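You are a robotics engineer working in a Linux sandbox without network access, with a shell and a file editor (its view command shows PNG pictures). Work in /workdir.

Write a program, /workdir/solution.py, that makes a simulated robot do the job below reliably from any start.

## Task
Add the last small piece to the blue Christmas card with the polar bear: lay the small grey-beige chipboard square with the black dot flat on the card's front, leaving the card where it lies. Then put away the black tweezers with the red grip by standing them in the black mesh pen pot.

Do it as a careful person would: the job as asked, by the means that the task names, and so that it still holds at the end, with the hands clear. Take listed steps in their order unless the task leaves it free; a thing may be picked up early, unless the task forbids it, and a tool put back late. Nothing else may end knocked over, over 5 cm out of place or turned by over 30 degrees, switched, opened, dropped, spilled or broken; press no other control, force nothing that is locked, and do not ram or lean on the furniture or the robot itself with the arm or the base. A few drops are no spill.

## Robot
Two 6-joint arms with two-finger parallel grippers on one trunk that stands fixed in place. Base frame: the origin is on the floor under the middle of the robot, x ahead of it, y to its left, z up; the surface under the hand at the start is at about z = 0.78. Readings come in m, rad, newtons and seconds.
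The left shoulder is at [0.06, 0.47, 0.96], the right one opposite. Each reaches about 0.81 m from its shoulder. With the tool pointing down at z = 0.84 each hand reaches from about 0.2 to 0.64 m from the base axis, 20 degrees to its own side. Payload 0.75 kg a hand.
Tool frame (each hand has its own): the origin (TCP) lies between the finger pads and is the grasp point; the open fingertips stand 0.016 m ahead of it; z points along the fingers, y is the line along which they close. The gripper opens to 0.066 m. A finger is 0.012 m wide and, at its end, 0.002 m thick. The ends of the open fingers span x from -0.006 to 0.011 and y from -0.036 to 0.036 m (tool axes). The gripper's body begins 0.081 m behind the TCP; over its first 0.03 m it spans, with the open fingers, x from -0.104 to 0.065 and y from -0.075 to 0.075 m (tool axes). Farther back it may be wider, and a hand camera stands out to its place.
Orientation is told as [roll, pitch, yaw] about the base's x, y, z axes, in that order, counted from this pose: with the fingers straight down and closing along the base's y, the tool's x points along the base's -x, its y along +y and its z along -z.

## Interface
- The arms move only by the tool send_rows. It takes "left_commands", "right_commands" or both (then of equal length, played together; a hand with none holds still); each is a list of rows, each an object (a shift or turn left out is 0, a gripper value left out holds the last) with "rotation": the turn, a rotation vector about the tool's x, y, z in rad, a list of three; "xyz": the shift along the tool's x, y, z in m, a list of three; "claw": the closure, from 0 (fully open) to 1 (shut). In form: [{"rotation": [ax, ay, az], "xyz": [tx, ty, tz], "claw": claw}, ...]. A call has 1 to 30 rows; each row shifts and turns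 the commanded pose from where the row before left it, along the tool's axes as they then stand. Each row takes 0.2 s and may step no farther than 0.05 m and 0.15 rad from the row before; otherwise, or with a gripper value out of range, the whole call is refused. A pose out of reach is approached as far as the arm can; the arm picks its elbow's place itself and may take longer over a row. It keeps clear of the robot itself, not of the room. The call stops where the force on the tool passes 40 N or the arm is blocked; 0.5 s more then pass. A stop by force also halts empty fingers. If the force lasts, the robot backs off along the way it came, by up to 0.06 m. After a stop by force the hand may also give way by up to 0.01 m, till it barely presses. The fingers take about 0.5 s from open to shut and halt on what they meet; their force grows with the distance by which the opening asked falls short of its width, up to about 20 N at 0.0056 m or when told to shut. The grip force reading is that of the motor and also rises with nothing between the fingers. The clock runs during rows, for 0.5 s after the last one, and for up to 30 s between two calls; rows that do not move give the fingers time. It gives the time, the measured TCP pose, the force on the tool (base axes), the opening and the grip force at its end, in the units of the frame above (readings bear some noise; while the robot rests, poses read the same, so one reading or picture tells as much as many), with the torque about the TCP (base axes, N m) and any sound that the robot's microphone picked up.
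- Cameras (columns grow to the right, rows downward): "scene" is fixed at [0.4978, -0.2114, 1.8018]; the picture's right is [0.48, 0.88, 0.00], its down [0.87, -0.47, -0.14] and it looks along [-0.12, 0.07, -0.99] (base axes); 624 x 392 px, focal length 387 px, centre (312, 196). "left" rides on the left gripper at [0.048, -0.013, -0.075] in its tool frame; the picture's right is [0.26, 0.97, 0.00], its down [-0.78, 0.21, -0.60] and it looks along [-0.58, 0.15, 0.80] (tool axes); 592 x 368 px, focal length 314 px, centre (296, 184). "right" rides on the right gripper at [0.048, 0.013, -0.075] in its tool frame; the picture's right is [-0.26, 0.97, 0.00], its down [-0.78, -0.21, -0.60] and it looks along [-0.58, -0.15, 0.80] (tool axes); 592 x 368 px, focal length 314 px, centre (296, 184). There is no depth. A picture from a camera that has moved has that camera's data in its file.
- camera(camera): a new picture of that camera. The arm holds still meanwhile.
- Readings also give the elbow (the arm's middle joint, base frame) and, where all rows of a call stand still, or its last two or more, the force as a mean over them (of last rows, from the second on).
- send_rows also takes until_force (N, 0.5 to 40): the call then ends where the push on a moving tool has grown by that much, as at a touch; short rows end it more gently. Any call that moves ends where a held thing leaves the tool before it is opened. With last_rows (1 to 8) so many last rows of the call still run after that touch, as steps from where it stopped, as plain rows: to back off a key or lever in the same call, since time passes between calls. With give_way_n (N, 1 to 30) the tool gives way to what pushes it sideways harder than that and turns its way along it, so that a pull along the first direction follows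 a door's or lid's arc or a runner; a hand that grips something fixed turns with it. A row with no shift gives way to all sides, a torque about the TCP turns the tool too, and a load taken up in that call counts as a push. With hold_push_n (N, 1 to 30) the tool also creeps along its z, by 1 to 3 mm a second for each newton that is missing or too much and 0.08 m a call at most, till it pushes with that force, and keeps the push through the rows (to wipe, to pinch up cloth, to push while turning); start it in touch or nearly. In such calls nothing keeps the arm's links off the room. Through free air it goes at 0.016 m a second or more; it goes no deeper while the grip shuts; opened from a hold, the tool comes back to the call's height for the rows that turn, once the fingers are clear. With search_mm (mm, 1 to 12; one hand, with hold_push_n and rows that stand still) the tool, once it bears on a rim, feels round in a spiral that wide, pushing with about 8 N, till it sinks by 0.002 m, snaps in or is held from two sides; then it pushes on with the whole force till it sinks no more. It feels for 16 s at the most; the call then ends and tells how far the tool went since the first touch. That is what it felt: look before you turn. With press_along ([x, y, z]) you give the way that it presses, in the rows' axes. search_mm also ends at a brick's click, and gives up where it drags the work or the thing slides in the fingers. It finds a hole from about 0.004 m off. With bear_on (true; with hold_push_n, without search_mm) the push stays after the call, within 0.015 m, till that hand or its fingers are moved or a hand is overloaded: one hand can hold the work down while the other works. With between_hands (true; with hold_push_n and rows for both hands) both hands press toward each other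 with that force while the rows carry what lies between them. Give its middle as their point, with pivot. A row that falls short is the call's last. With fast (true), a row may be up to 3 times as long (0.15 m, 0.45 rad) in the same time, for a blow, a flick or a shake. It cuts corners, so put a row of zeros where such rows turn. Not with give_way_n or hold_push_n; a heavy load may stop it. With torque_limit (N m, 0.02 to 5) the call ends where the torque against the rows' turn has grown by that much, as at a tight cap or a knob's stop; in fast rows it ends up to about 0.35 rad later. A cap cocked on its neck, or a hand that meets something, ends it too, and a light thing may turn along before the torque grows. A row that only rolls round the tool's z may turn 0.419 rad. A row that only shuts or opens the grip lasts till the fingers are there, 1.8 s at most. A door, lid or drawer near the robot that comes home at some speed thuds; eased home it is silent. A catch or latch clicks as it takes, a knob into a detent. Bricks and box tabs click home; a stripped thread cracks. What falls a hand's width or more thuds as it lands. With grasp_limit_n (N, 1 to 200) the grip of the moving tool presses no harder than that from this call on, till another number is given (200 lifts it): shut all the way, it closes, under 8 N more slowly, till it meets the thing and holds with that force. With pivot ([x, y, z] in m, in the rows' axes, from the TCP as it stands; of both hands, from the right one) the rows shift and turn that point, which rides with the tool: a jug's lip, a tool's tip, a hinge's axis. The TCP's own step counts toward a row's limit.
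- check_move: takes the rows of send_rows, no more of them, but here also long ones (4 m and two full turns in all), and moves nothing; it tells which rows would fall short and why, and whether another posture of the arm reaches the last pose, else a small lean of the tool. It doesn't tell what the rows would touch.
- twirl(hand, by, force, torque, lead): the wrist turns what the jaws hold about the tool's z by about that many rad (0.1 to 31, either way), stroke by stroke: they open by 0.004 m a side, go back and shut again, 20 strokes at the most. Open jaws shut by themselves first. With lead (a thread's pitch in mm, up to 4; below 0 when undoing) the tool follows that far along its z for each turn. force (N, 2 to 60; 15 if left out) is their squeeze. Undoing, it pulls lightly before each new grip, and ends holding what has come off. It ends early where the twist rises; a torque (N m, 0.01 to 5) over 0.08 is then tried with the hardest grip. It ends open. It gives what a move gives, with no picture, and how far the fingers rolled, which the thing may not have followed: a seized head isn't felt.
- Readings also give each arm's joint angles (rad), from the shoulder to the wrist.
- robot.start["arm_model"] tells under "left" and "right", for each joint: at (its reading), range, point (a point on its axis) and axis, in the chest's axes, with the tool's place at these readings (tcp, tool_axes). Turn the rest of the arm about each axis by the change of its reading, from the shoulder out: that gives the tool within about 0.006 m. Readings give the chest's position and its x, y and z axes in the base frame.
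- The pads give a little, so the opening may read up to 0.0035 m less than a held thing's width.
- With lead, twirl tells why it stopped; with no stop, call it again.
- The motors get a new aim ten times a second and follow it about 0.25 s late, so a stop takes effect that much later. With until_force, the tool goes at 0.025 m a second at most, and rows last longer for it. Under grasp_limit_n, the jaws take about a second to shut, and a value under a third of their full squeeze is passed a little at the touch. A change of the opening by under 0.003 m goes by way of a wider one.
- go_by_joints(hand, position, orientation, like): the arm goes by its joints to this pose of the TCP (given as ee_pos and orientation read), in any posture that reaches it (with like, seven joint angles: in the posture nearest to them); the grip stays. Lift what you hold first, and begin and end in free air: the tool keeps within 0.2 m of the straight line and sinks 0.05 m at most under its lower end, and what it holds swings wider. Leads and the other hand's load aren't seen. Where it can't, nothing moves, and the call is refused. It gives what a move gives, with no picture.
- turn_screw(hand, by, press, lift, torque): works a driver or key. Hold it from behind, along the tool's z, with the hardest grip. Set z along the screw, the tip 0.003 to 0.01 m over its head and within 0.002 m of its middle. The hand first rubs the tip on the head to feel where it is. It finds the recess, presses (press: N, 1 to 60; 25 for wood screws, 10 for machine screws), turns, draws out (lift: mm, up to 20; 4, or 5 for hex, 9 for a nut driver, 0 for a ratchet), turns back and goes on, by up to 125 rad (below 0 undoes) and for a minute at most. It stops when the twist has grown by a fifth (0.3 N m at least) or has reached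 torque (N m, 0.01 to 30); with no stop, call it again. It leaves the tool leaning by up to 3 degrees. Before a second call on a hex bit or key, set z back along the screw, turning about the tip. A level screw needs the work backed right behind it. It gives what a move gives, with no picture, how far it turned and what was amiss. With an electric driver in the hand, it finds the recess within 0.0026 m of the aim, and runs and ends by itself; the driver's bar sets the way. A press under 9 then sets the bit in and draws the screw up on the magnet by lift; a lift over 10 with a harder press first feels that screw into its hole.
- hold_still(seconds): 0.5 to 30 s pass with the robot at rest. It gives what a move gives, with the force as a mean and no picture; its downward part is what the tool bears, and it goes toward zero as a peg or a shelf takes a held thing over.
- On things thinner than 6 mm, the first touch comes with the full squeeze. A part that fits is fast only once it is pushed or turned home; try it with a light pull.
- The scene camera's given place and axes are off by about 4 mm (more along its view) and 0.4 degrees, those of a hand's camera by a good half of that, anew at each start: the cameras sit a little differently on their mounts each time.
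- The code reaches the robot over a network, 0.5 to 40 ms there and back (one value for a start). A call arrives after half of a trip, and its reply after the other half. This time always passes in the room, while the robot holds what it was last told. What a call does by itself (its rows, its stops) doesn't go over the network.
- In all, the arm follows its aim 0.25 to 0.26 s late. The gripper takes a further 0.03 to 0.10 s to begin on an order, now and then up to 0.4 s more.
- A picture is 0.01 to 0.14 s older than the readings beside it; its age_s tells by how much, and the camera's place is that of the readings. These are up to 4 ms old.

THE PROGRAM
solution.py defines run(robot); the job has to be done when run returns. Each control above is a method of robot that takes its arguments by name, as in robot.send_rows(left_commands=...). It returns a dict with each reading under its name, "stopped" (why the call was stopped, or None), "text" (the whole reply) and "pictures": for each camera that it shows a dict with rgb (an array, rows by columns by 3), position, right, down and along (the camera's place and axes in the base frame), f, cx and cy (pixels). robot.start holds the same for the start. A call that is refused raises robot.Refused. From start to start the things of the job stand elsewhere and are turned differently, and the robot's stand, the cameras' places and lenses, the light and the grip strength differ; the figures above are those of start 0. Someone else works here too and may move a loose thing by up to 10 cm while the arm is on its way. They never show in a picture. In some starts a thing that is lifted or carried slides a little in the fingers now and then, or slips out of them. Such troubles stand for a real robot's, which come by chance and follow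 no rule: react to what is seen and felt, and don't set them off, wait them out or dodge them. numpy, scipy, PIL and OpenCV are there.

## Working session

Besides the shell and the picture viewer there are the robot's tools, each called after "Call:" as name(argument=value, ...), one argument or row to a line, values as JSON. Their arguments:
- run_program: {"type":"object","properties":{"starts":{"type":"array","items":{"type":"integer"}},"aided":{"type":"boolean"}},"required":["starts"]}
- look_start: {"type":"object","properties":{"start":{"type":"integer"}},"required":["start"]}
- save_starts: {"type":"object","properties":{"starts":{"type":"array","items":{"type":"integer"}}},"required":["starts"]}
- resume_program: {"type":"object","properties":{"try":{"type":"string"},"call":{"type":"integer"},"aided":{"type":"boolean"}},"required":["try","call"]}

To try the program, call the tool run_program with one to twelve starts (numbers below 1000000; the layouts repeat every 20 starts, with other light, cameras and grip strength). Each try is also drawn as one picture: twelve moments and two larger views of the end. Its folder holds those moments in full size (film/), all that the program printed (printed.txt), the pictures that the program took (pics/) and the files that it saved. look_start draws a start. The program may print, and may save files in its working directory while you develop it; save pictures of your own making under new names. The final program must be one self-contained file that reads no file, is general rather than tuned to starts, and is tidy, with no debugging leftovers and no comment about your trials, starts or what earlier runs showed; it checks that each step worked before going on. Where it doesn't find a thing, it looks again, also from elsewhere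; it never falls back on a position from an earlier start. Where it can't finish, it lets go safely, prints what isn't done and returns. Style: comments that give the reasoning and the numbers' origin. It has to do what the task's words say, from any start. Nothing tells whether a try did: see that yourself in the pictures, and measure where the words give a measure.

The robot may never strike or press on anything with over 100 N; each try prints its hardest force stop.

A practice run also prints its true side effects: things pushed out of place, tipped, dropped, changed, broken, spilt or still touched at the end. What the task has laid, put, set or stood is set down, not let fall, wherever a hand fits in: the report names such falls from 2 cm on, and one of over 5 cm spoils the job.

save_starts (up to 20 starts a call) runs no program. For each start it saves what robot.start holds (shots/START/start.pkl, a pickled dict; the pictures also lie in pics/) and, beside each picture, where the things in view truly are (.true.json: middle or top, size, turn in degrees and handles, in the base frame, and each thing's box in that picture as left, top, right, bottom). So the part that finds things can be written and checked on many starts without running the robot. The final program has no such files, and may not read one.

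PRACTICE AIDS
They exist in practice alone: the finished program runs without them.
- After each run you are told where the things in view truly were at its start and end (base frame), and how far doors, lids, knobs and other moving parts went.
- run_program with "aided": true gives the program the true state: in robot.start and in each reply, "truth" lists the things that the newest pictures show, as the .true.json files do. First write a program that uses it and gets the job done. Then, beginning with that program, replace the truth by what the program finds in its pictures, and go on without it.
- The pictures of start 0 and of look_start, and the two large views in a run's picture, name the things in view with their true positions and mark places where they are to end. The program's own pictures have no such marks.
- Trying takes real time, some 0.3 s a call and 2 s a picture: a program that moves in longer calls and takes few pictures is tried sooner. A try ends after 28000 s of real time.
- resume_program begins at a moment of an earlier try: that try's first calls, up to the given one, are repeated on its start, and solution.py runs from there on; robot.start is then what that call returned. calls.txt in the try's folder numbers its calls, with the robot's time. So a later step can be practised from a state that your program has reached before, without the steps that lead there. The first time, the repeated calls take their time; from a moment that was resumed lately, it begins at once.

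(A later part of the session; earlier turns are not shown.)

View /tmp/a.png

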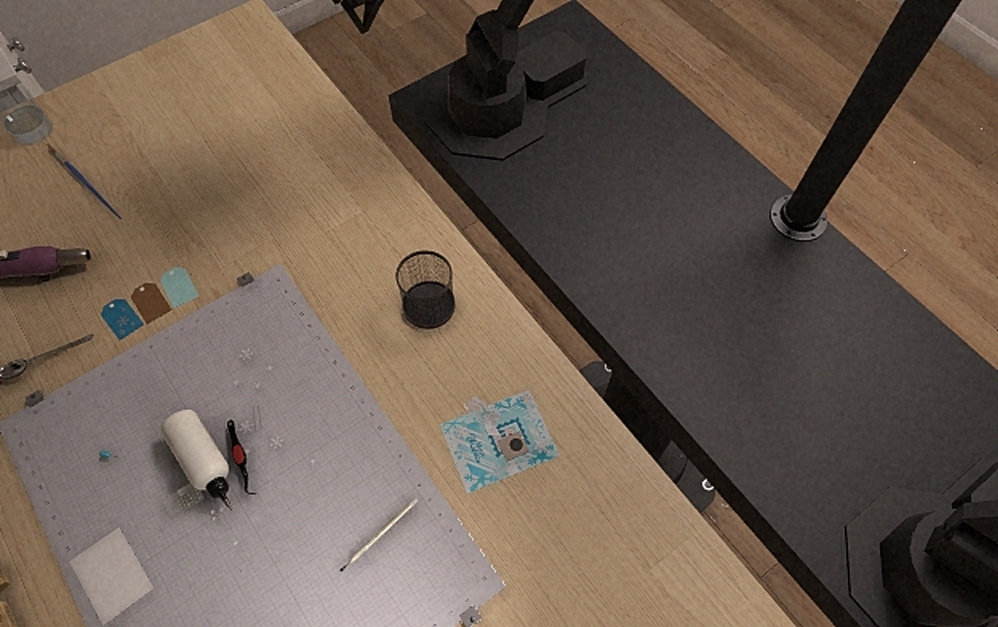

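```bash
cd /workdir && ls && wc -l src/*.py && cat src/d_job.py
```

```text
build.sh
dev
pics
res.sh
runs
shots
solution.py
src
src_bak1
src_bak10
src_bak2
src_bak3
src_bak4
src_bak5
src_bak6
src_bak7
src_bak8
src_bak9
start0
  121 src/a_head.py
  399 src/b_see.py
  330 src/c_arm.py
  566 src/d_job.py
   28 src/z_awk.py
   67 src/z_dev.py
   33 src/z_exp.py
   24 src/z_hover.py
   16 src/z_probe.py
    8 src/z_res.py
 1592 total


# ---------------------------------------------------------------- choosing poses

# How a thing is taken: at what spots, in the order of trying (how far ahead of its middle, and with
# what opening), how far above the surface, with what squeezes one after the other (N), and the
# widths that tell that it is held. The views are where the hand looks from, from the grasp pose in
# tool axes: far enough apart to level it by.
Grasp = namedtuple("Grasp", "name finder spots height forces widths views")
# 7 mm to spare on each side of the board, and a squeeze light enough not to buckle it.
# It is 33 mm across at the least and 49 mm from corner to corner.
SQUARE = Grasp("the square", find_square, [[0, 0.05], [0.008, 0.046], [-0.008, 0.046], [0, 0.046]],
               0.0, [10], (0.029, 0.052), np.array([[0.03, 0, -0.10], [0, 0, -0.055]]))
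# The tweezers lie among other things: the fingers open only 5 mm wider a side than the handle,
# pass over bits of paper as they shut, slowly at first, and keep farther back while wide open.
# The handle is 15 mm wide at the pad and narrows both ways; on edge it is half that.
TWEEZERS = Grasp("the tweezers", find_tweezers,
                 [[0, 0.025], [0.009, 0.0219], [0.014, 0.0188], [0.022, 0.0188], [-0.02, 0.0188], [0, 0.025]],
                 0.0007, [4, 8], (0.004, 0.0175), np.array([[0.04, 0, -0.13], [0.025, 0, -0.075]]))
# The handle's thin end rolls over in the grip: good to pull the tweezers by, but not to carry them.
TAIL = [-0.042, 0.02]

HOVER = UP * 0.013                      # of the fingertips: just over whatever lies flat on the table
CARRY_HEIGHT = 0.018                    # of the square: over the card's bow, yet hardly a fall
HALFWAY = UP * 0.032                    # from the tweezers' stand to where the fingertips are over the rim
OVER_POT = UP * (POT_HEIGHT + 0.015)    # and to where the points clear the rim by 25 mm
TURNS = np.arange(0, 360, 15) * DEG
ASKEW = np.abs(wrapped(TURNS, 90 * DEG))


def touching(place, axes, opening=0.0):
    """The TCP's position when the fingertips stand on a level surface, either side of this place."""
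    corners = np.array([TIP_NEAR, TIP_FAR]) @ axes.T
    # An upright finger stands on its whole end, a leaning one on its lower corner.
    weights = np.exp(-corners[:, 2] / 0.003)
    # The finger's outer side stands out 2 mm beyond its inner face, and is as much wider.
    lowest = corners[:, 2].min() - abs(axes[2, 1]) * opening / 2 - 0.002 * np.abs(axes[2, :2]).sum()
    return place - np.r_[weights @ corners[:, :2] / weights.sum(), lowest]


def backed_off(position, axes):
    """The place back along the fingers from which the hand is clear of everything on the table."""
    return position + axes[:, 2] * max(0.0, SAFE_Z - position[2]) / axes[2, 2]


def hand_points(position, axes, opening):
    """Points on the fingers' edges and on the front of the gripper's body, whose size is given."""
    body = np.mgrid[-0.104:0.065:8j, -0.075:0.075:7j, -0.081:-0.081:1j].reshape(3, -1).T
    back = np.linspace(0, 0.1, 26)[:, None]
    # The fingers' far side, which the camera cannot see, is taken to flare like the near one.
    edges = np.vstack([TIP_NEAR + back * EDGE_NEAR, TIP_FAR + back * [EDGE_FAR[0], *EDGE_NEAR[1:]]])
    return position + np.vstack([body] + [on_finger(edges, side, opening) for side in (-1, 1)]) @ axes.T


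def clearance(points, pot):
    """The gap between the pot's wall and the nearest of these points."""
    if pot is None:
        return np.inf
    gaps = [abs(level_distance(points, pot.place) - POT_RADIUS), points[:, 2] - pot.place[2] - POT_HEIGHT]
    return np.hypot(*np.maximum(gaps, 0)).min()


def strain(arm, position, axes, offsets, pot=None):
    """The cost of a pose: it grows as the elbow straightens and the wrist rolls.

    It is infinite if the pose, or one at these offsets from it, is out of reach or near the pot.
    The last 2 cm of reach (the elbow under 0.72) and the last degrees at either end of the wrist's
    bend cost much, since the errors of the readings may use them up.
    """
    for offset in np.vstack([heading(arm.bearing(position)) * arm.spare_reach, offsets]):
        if (not arm.reaches(position + offset, axes)
                or clearance(hand_points(position + offset, axes, FULL_OPENING), pot) < 0.01):
            return np.inf
    joints = arm.joints_for(position, axes)
    stretch = np.maximum([0.9, 0.72] - joints[ELBOW], 0) @ [0.6, 2.0]
    cramp = 8 * max(*[13 * DEG, 7 * DEG] - np.abs(arm.model.limits[WRIST] - joints[WRIST]), 0)
    return stretch + cramp + 0.15 * abs(joints[3]) + 0.1 * joints[5] ** 2


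def opening_for(spot, skew):
    """Set askew to a thing's sides, a fingertip (2 cm long at the thing's top) needs more room."""
    return min(spot[1] + 0.02 * abs(np.tan(wrapped(skew, 90 * DEG))), FULL_OPENING - 0.004)


def stand_at(spot, thing, axes):
    """The TCP's position with the fingertips on the surface, either side of a spot on a thing."""
    skew = wrapped(hand_yaw(axes) - thing.yaw, 90 * DEG)
    return touching(thing.place + spot[0] * heading(hand_yaw(axes) - skew), axes, opening_for(spot, skew))


def easiest_yaw(arm, thing, pitch, pot, costs=ASKEW):
    """The cost and the hand's yaw for holding the square here, given each turn's own cost."""
    def cost(turn):
        axes = hand_axes(thing.yaw + turn, pitch)
        position = touching(thing.place, axes)
        # A stretched arm cannot carry the square on a level.
        stretched = arm.joints_for(position, axes)[ELBOW] < STRETCHED + 0.06
        return 0.6 * stretched + strain(arm, position, axes, axes @ SQUARE.views[0], pot)
    return min((own + cost(turn), thing.yaw + turn) for turn, own in zip(TURNS, costs))


def grip_costs(scene, square):
    """The cost of gripping the square at each turn from its sides.

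    Where it lies across the card's edge, it is better taken askew, even by two corners, than with
    only one fingertip standing on the card: the other would pass over the 2 mm thick board.
    """
    # A fingertip is 12 mm wide, and comes down within 3 mm of its aim.
    tip = np.mgrid[-0.008:0.008:7j, -0.003:0.004:4j, 0:1].reshape(3, -1).T
    tips = [on_finger(tip, 1, opening_for(SQUARE.spots[0], turn)) @ rotation(-UP * turn) for turn in TURNS]
    on_wood = is_wood(scene.at(on_thing(square, tips))).mean(1)
    # Grain and shadows alone make the two sides differ by up to a fifth.
    return 2 * ASKEW + 5 * np.maximum(np.abs(on_wood - np.roll(on_wood, len(TURNS) // 2)) - 0.2, 0)


def plan_square(arms, square, costs, goal, pot):
    """The arm, yaw and pitch for taking the square so that it can be laid at the goal; or None.

    The hand may lean to reach farther, by the same angle at both ends so that the square stays flat.
    """
    best, plan = np.inf, None
    for pitch, arm in product(np.array([0, 10, 20, 28, 35]) * DEG, arms):
        cost, yaw = easiest_yaw(arm, square, pitch, pot, costs)
        if pitch + cost < best:
            cost += pitch + easiest_yaw(arm, goal, pitch, pot)[0]
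            if cost < best:
                best, plan = cost, (arm, yaw, pitch)
    return plan


def goal_on(card):
    return Thing(on_thing(card, LAY_PLACE + UP * CARD_TOP), card.yaw)


def handover_place(scene):
    """A patch of bare wood midway between the arms, where one can lay the square for the other."""
    points, tones = scene.plan(TABLE_Z, 0.004, (0.38, 0.0), 0.14)
    room = cv2.distanceTransform(np.pad(np.uint8(is_wood(tones)), 1), cv2.DIST_L2, 3)[1:-1, 1:-1] * 0.004
    if room.max() < 0.04:
        raise Setback("no arm reaches both the square and the card")
    return Thing(points[peak((room >= 0.04) - np.abs(points[..., 1]))], 0.0)


def plan_tweezers(arms, ways, pot):
    """The arm, the way round, the spot and the hand's axes for the tweezers; rather the first way.

    The more the fingers lean along the tweezers, the less the hand has to swing to stand them
    up; at 45 degrees its camera is only 15 mm over the table. To reach far and to keep off what
    lies beyond, the hand also rolls and yaws outward. The roll is small, or the outer finger
    would pass over the 9 mm high handle; the yaw just turns the tweezers as the grip shuts.
    """
    options = []
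    angles = np.array(list(product(range(42, 9, -8), range(-16, 17, 4), range(-44, 45, 4)))) * DEG
    for arm, way, (pitch, roll, skew) in product(arms, ways, angles):
        outward = np.sin(arm.bearing(way.place) - way.yaw)
        cost = 10 * (skew - 5 * DEG * outward) ** 2 + 15 * (roll - 10 * DEG * outward) ** 2 - 2 * pitch
        cost += (way is not ways[0]) + 5 * level_distance(pot.place, arm.shoulder)
        for spot, extra in ((TWEEZERS.spots[0], 0.0), (TAIL, 0.45)):
            options.append((cost + extra, arm, way, spot, (way.yaw + skew, pitch, roll)))
    best, plan = np.inf, None
    for cost, arm, way, spot, turns in sorted(options, key=lambda option: option[0]):
        if cost >= best:
            break
        axes = hand_axes(*turns)
        cost += strain(arm, stand_at(spot, way, axes), axes, TWEEZERS.views @ axes.T, pot)
        if cost < best:
            best, plan = cost, (arm, way, spot, axes)
    if plan is None:
        raise Setback("no hand can get at the tweezers")
    return plan


def plan_standing(arm, ends, pot):
    """The hand's axes, and its offset from the pot's foot, for standing the tweezers in the pot.

    Their two ends are given in tool axes. They lean away from the hand, toward the side of the rim
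    that they will rest on. The flaring fingers go as deep as they fit with 4 mm to spare, about
    3 cm, which brings the points to 1 cm from the pot's floor.
    """
    tail, points = ends
    along = (points - tail) / np.linalg.norm(points - tail)
    axes = Rotation.align_vectors(hand_axes(0.0, 22 * DEG).T[[2, 1]], [along, [0, 1, 0]], [1000, 1])[0]
    axes = axes.as_matrix()
    # The tweezers' back, which faces the rim, is 4 mm from their middle line.
    back = np.linspace(tail, points, 25) @ axes.T - [0.004, 0, 0]
    parts = pot.place + np.vstack([hand_points(0, axes, 0.021), back])
    spots = np.mgrid[-0.02:0.021:0.001, 0:1, 0.005:0.042:0.002].reshape(3, -1).T + UP * POT_FLOOR
    inside = max(spots - axes @ points,
                 key=lambda offset: min(clearance(parts + offset, pot), 0.004) - 0.02 * offset[2])

    # The hand passes within 7 cm round the pot; 1 cm more allows for an error in the pot's place.
    farthest = OVER_POT + 0.01 * UP + 0.08 * heading(arm.bearing(pot.place))

    def cost(turn):
        # The hand rather stays on the side of the pot that it comes from.
        detour = abs(wrapped(hand_yaw(turn @ axes) - direction(arm.pose[0] - pot.place)))
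        return 0.3 * detour + strain(arm, pot.place + turn @ inside, turn @ axes, farthest)

    turn = min(rotation(TURNS[:, None] * UP), key=cost)
    if cost(turn) == np.inf:
        raise Setback("the pot is out of reach")
    return turn @ axes, turn @ inside


# ---------------------------------------------------------------- taking hold

def found_again(grasp, view, thing, within):
    seen = grasp.finder(view, thing)
    if seen is None or level_distance(seen.place, thing.place) > within:
        raise Setback(f"the hand does not see {grasp.name} at the same place as before")
    return seen


def close_in(arm, grasp, thing, axes):
    """Come up to a thing, and level the hand by two views on the way. Gives the thing's place then."""
    far, near = touching(grasp.views @ axes.T, axes, grasp.spots[0][1])
    arm.move(backed_off(thing.place + far, axes), axes, within=0.02)
    arm.move(thing.place + far, axes)
    first = arm.look()
    # In these slanting views a tilt of 6 degrees shifts a thing by 4 cm.
    thing = found_again(grasp, first, thing, 0.06)
    arm.move(thing.place + near, axes)
    second = arm.look()
    place = found_again(grasp, second, thing, 0.02).place
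    levelled = arm.level(first, second, (thing.place, place))
    thing = thing._replace(place=levelled.on_level(second.project(place), place[2]))
    return found_again(grasp, levelled, thing, 0.02)


def straddle(arm, grasp, thing, axes, spot):
    """Stand the fingertips either side of a spot on a thing.

    Gives the thing's place then, and whether the fingertips have got down to the surface.
    """
    def in_place(lengthwise, crosswise):
        miss = (arm.pose[0] - stand_at(spot, thing, axes)) @ rotation(UP * hand_yaw(axes))
        return abs(miss[0]) < lengthwise and abs(miss[1]) < crosswise

    def seen_anew():
        return thing._replace(place=found_again(grasp, arm.look(), thing, 0.022).place)

    arm.set_opening(opening_for(spot, hand_yaw(axes) - thing.yaw))
    for _ in range(3):
        for _ in range(3):
            arm.move(stand_at(spot, thing, axes) + HOVER, axes, speed=0.08, within=0.002)
            thing = seen_anew()
            if in_place(0.003, 0.0015):
                break
        early = arm.touch_down(stand_at(spot, thing, axes), axes, 0.003)
        # The pictures give the height to 3 mm, so beyond that a finger has met something that lies
        # alongside; unless it is so at every spot.
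        if early > 0.004 and spot is not grasp.spots[-1]:
            return thing, False
        # The touch tells the hand's height better than the pictures did, and so the thing's place.
        arm.rise -= early
        with suppress(Setback):     # the fingers may hide it by now
            thing = seen_anew()
        if in_place(0.0065, 0.0035):
            break
    return thing, True


def check_held(arm, grasp):
    if not grasp.widths[0] < arm.opening < grasp.widths[1]:
        raise Setback(f"the fingers are {arm.opening * 1000:.0f} mm apart and do not hold {grasp.name}")


# ---------------------------------------------------------------- the job

ATTEMPTS = 8    # at each step: enough for several slips and a moved thing


def square_has_left(scene):
    """Whether the square shows so far from the card's middle that it may hang over an edge."""
    square, card = find_square(scene), find_card(scene)
    return bool(square and card and level_distance(square.place, card.place) > min(CARD_HALF - SQUARE_HALF))


class Job:
    """The two steps, with what they share: the arms, the fixed camera and the pot's last place."""

    def __init__(self, robot):
        self.robot = robot
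        self.arms = [Arm(robot, "left"), Arm(robot, "right")]
        self.wood = wood_tone(robot.start["pictures"]["scene"])
        self.pot = None
        self.taken_from = {}    # for an arm that has gripped something: its read pose there

    # ---- finding

    def scene(self):
        return View(self.robot.camera(camera="scene")["pictures"]["scene"], self.wood)

    def find(self, finder, name, scene):
        """Find a thing in the fixed camera's picture, or else look round with each hand."""
        thing = finder(scene) or finder(self.scene())
        for arm in self.arms:
            for inward in (20 * DEG, 55 * DEG):
                if thing is None:
                    yaw = -inward * np.sign(arm.shoulder[1])
                    arm.move(arm.shoulder + heading(yaw) * 0.36 + UP * 0.05, hand_axes(yaw), within=0.02)
                    thing = finder(arm.look())
            self.park(arm)
        if thing is None:
            raise Setback(f"no camera shows {name}")
        return thing

    # ---- handling

    def park(self, arm):
        """Draw the hand back along its fingers and rest it where it hides none of the work."""
        position, axes = arm.pose
        rest = arm.shoulder + [0.19, 0.05 * np.sign(arm.shoulder[1]), 0.14]
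        if position[2] < SAFE_Z - 0.01:
            arm.move(backed_off(position, axes), axes, within=0.02)
        arm.forget_level()
        if np.linalg.norm(position - rest) > 0.03:
            arm.move(rest, hand_axes(0.0), within=0.02)

    def take(self, arm, grasp, thing, axes):
        """Grip a thing that the hand has come up to. Gives where it lies between the fingers."""
        widest = grasp.widths[1]
        for spot in grasp.spots:
            thing, is_down = straddle(arm, grasp, thing, axes, spot)
            if is_down:
                arm.lift_off(grasp.height)
                self.taken_from[arm] = arm.read_pose
                for force in grasp.forces:
                    arm.grip(force)
                if arm.opening < widest:
                    check_held(arm, grasp)
                    return Thing(thing.place, hand_yaw(axes))
                # Something else is between the fingers too; without it they will shut clearly farther.
                widest = np.clip(arm.opening - 0.007, 0.7 * grasp.widths[1], widest)
                arm.set_opening(arm.opening + 0.005)
                del self.taken_from[arm]
            arm.shift(HOVER, speed=0.05)
        raise Setback(f"something lies too close beside {grasp.name}")

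    def carry(self, arm, position, axes, speed=0.12):
        """Take what the hand holds straight to a pose, or over the pot if that is in the way."""
        start, start_axes = arm.pose
        turn = rotation_vector(axes @ start_axes.T)
        way = [(start + (position - start) * share, rotation(turn * share) @ start_axes)
               for share in np.linspace(0, 1, 25)]
        if min(clearance(hand_points(*pose, arm.opening), self.pot) for pose in way) < 0.01:
            for point, point_axes in (way[0], way[-1]):
                arm.move(backed_off(point, point_axes), point_axes, speed, within=0.02)
        arm.move(position, axes, speed)

    def set_down(self, arm, position, axes):
        """Feel for the surface, ease off so that the opening fingers drag nothing, and let go."""
        arm.move(position + UP * 0.007, axes, speed=0.05)
        arm.touch_down(position, axes, 0.0025)
        arm.shift(UP * 0.001, speed=0.02)
        arm.set_opening(arm.opening + 0.009)
        del self.taken_from[arm]
        arm.shift(UP * 0.015, speed=0.05)

    def clear_hands(self):
        """Put back whatever a hand still holds, and park both arms with open fingers."""
        for arm in self.arms:
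            if arm in self.taken_from and arm.grip(*SQUARE.forces) > TWEEZERS.widths[0]:
                position, axes = self.taken_from[arm]
                arm.forget_level()
                if self.pot and level_distance(arm.pose[0], self.pot.place) < POT_RADIUS:
                    arm.move(np.r_[arm.pose[0][:2], SAFE_Z + 0.05], arm.pose[1], within=0.02)
                if arm.pose[0][2] > position[2] + 2 * CARRY_HEIGHT:
                    arm.move(backed_off(position, axes), axes, within=0.02)
                self.carry(arm, position + UP * CARRY_HEIGHT, axes)
                self.set_down(arm, position, axes)
            self.taken_from.pop(arm, None)
            if arm.opening < 0.016:
                # Nearly shut fingers may have a thing hooked between them: straight up frees it.
                arm.set_opening(0.02)
                arm.shift(UP * 0.003, speed=0.03)
                arm.set_opening(0.032)
                arm.shift(UP * 0.025, speed=0.03)
            self.park(arm)
            if arm.opening < 0.06:
                arm.set_opening(FULL_OPENING)

    # ---- the two steps

    def place_square(self):
        """Take the square by two edges, lay it on the card beside the bow, and see that it lies there."""
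        scene = self.scene()
        square = self.find(find_square, SQUARE.name, scene)
        card = self.find(find_card, "the card", scene)
        self.pot = find_pot(scene)
        # After a slip the square may lie on the card, and then as much higher.
        if all(np.abs((square.place - card.place) @ rotation(UP * card.yaw))[:2] < CARD_HALF):
            square.place[2] = card.place[2] + CARD_THICKNESS
        costs = grip_costs(scene, square)
        plan = plan_square(self.arms, square, costs, goal_on(card), self.pot)
        goal = goal_on(card) if plan else handover_place(scene)
        arm, yaw, pitch = plan or plan_square(self.arms, square, costs, goal, self.pot) or (None,) * 3
        if arm is None:
            raise Setback("the square is out of reach")
        seen = close_in(arm, SQUARE, square, hand_axes(yaw, pitch))
        # The hand's camera tells the square's turn far better; the hand keeps near its plan.
        costs = grip_costs(scene, Thing(square.place, seen.yaw)) + np.abs(wrapped(seen.yaw + TURNS - yaw))
        self.take(arm, SQUARE, seen, hand_axes(easiest_yaw(arm, seen, pitch, self.pot, costs)[1], pitch))
        arm.shift(UP * (CARRY_HEIGHT + CARD_TOP), speed=0.05)
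        for _ in range(4):
            check_held(arm, SQUARE)
            axes = hand_axes(easiest_yaw(arm, goal, pitch, self.pot)[1], pitch)
            self.carry(arm, touching(goal.place, axes) + UP * CARRY_HEIGHT, axes)
            if plan is None:
                self.set_down(arm, touching(goal.place, axes), axes)
                raise Setback("the square has to change hands")
            seen = find_card(arm.look(), card)
            if seen is None:
                raise Setback("the card is no longer under the hand")
            card, before, goal = seen, goal, goal_on(seen)
            # If the card has been moved, the hand looks again from over its new place.
            if level_distance(goal.place, before.place) < 0.015:
                break
        else:
            raise Setback("the card shows at another place each time")
        check_held(arm, SQUARE)
        self.set_down(arm, touching(goal.place, axes), axes)
        arm.set_opening(FULL_OPENING)
        arm.move(touching(goal.place, axes) + axes @ SQUARE.views[0], axes)
        view = arm.look()
        square, card = find_square(view, goal), find_card(view, card)
        # Within 15 mm of its place, the square is wholly on the card however it is turned.
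        if not (square and card and level_distance(square.place, goal_on(card).place) < 0.015):
            raise Setback("the square does not lie at its place on the card")

    def pull_nearer(self, arm, tweezers, axes):
        """Pull the tweezers back by their tail till the pad lies where the tail did.

        From far out they also come 2 cm inward, to keep the flaring fingers off what lies beyond.
        """
        position = stand_at(TAIL, tweezers, axes)
        arm.set_opening(opening_for(TAIL, hand_yaw(axes) - tweezers.yaw))
        arm.move(position + HOVER, axes, speed=0.08)
        arm.touch_down(position, axes, 0.003)
        self.taken_from[arm] = arm.read_pose
        # Their weight has a long lever here, hence the double squeeze.
        if arm.grip(2 * max(TWEEZERS.forces)) < 0.002:
            raise Setback("the fingers have missed the tweezers' tail")
        inward = -0.02 * heading(arm.bearing(position)) * (arm.joints[ELBOW] < STRETCHED)
        self.set_down(arm, position + TAIL[0] * heading(tweezers.yaw) + inward, axes)

    def draw_out(self, arm, yaw):
        """Lift the tweezers, which lay at this yaw, out from between the things on either side.

        Swinging the hand upright about its wrist takes them back along their own line and tips
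        them up. The wrist rises by the 9 cm that their points would sink in that swing.
        """
        arm.shift(UP * CARRY_HEIGHT, speed=0.08, within=0.02)
        check_held(arm, TWEEZERS)
        position, axes = arm.pose
        shares = np.linspace(0, 1, 16)[:, None]
        swings = rotation(shares * heading(yaw + np.pi / 2) * 42 * DEG)
        wrists = arm.wrist + shares * (UP * 0.09 - heading(arm.bearing(arm.wrist)) * 0.003)
        way = wrists + swings @ (position - arm.wrist)
        path = np.array(list(map(arm.joints_for, way, swings @ axes)))
        # The gripper's body stands out 0.13 m from the TCP, and must not swing low by the pot.
        if level_distance(way, self.pot.place).min() > 0.18 and arm.model.allows(path[1:]):
            arm.follow(arm.model.in_turns(path))
        else:
            arm.move(backed_off(position, axes), axes, speed=0.12, within=0.02)
        arm.forget_level()

    def sight_pot(self, arm, reach):
        """Look for the pot from the hand; tells whether it is within the 25 mm that two cameras differ by."""
        seen, before = find_rim(arm.look(), self.pot, reach), self.pot
        self.pot = seen or before
        return bool(seen and level_distance(seen.place, before.place) < 0.025)

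    def enter_pot(self, arm, ends):
        """Sight the pot from above, dip the tweezers in halfway, and sight it again from there.

        Gives the plan for standing them in it where it is now.
        """
        for _ in range(5):
            axes, inside = plan_standing(arm, ends, self.pot)
            # From 15 mm ahead, the rim shows midway between the fingers and the picture's edge.
            above = self.pot.place + inside + OVER_POT + 0.015 * heading(hand_yaw(axes))
            # The hand has its full height before the tweezers come within 3 cm of the pot.
            arm.move(above, axes, within=0.015, via=above + 0.07 * heading(direction(arm.pose[0] - above)))
            if not self.sight_pot(arm, 0.12):
                # From here the picture takes in the 10 cm by which the pot may have been moved.
                yaw = arm.bearing(self.pot.place)
                arm.move(self.pot.place + 0.27 * UP - 0.04 * heading(yaw), hand_axes(yaw), within=0.015)
                self.sight_pot(arm, 0.14)
                continue
            check_held(arm, TWEEZERS)
            low = self.pot.place + inside
            arm.move(low + HALFWAY, axes, speed=0.12, within=0.01, via=low + OVER_POT)
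            if self.sight_pot(arm, 0.03):
                return axes, inside
            arm.move(low + OVER_POT, axes, within=0.015)
        raise Setback("the hand does not see the pot")

    def leave_in_pot(self, arm, axes, inside):
        """Lower the tweezers onto the pot's floor, let go of them, and see that they stay there."""
        del self.taken_from[arm]
        low = self.pot.place + inside
        arm.move(low, axes, speed=0.07, within=0.012)
        arm.set_opening(arm.opening + 0.007)
        arm.move(low + OVER_POT, axes, speed=0.06, within=0.02)
        arm.set_opening(FULL_OPENING)
        # The pad faces ahead. Edge on it hardly shows; then the hand looks again from the side.
        for aside in (0.0, 0.05 * np.sign((arm.shoulder - low) @ axes[:, 1])):
            arm.move(low + OVER_POT + 0.03 * heading(hand_yaw(axes)) + aside * axes[:, 1], axes, within=0.02)
            view = arm.look()
            if shows_in_pot(view, find_rim(view, self.pot, 0.03) or self.pot):
                return
        raise Setback("the hand does not see the tweezers in the pot")

    def stow_tweezers(self):
        """Take the tweezers by their pad, swing them upright and stand them in the pot."""
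        scene = self.scene()
        self.pot = self.find(find_pot, "the pot", scene)
        if shows_in_pot(scene, self.pot):
            return
        if square_has_left(scene):
            self.place_square()
            raise Setback("the square had left its place and is laid anew")
        tweezers = self.find(find_tweezers, TWEEZERS.name, scene)
        turned = Thing(on_thing(tweezers, [2 * PAD[0], 0, 0]), tweezers.yaw + np.pi, tweezers.on_edge)
        arm, tweezers, _, axes = plan_tweezers(self.arms, [tweezers, turned], self.pot)
        tweezers = close_in(arm, TWEEZERS, tweezers, axes)
        _, _, spot, axes = plan_tweezers([arm], [tweezers], self.pot)
        if spot is TAIL:
            self.pull_nearer(arm, tweezers, axes)
            raise Setback("the tweezers had to be pulled nearer first")
        held = self.take(arm, TWEEZERS, tweezers, axes)
        position, axes = arm.pose
        ends = (on_thing(held, ENDS) - position) @ axes
        self.draw_out(arm, tweezers.yaw)
        self.leave_in_pot(arm, *self.enter_pot(arm, ends))

    def attempt(self, step):
        """Try a step until it works, each time from a new look at the table. Tells whether it did."""
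        for _ in range(ATTEMPTS):
            try:
                step()
                return True
            except (Setback, self.robot.Refused) as why:
                print("Setback:", why)
            finally:
                self.tidy_up()
        return False

    def tidy_up(self):
        """Clear the hands; a slip on the way ends a move, and the clearing then goes on from there."""
        for _ in range(ATTEMPTS):
            with suppress(Setback, self.robot.Refused):
                return self.clear_hands()


def run(robot):
    job = Job(robot)
    job.tidy_up()
    if not job.attempt(job.place_square):
        print("Not done: the square is not on the card, and the tweezers are not put away.")
        return
    if not job.attempt(job.stow_tweezers):
        print("Not done: the tweezers are not seen in the pot.")
    if square_has_left(job.scene()) and not job.attempt(job.place_square):
        print("Not done: the square has left its place on the card.")
```

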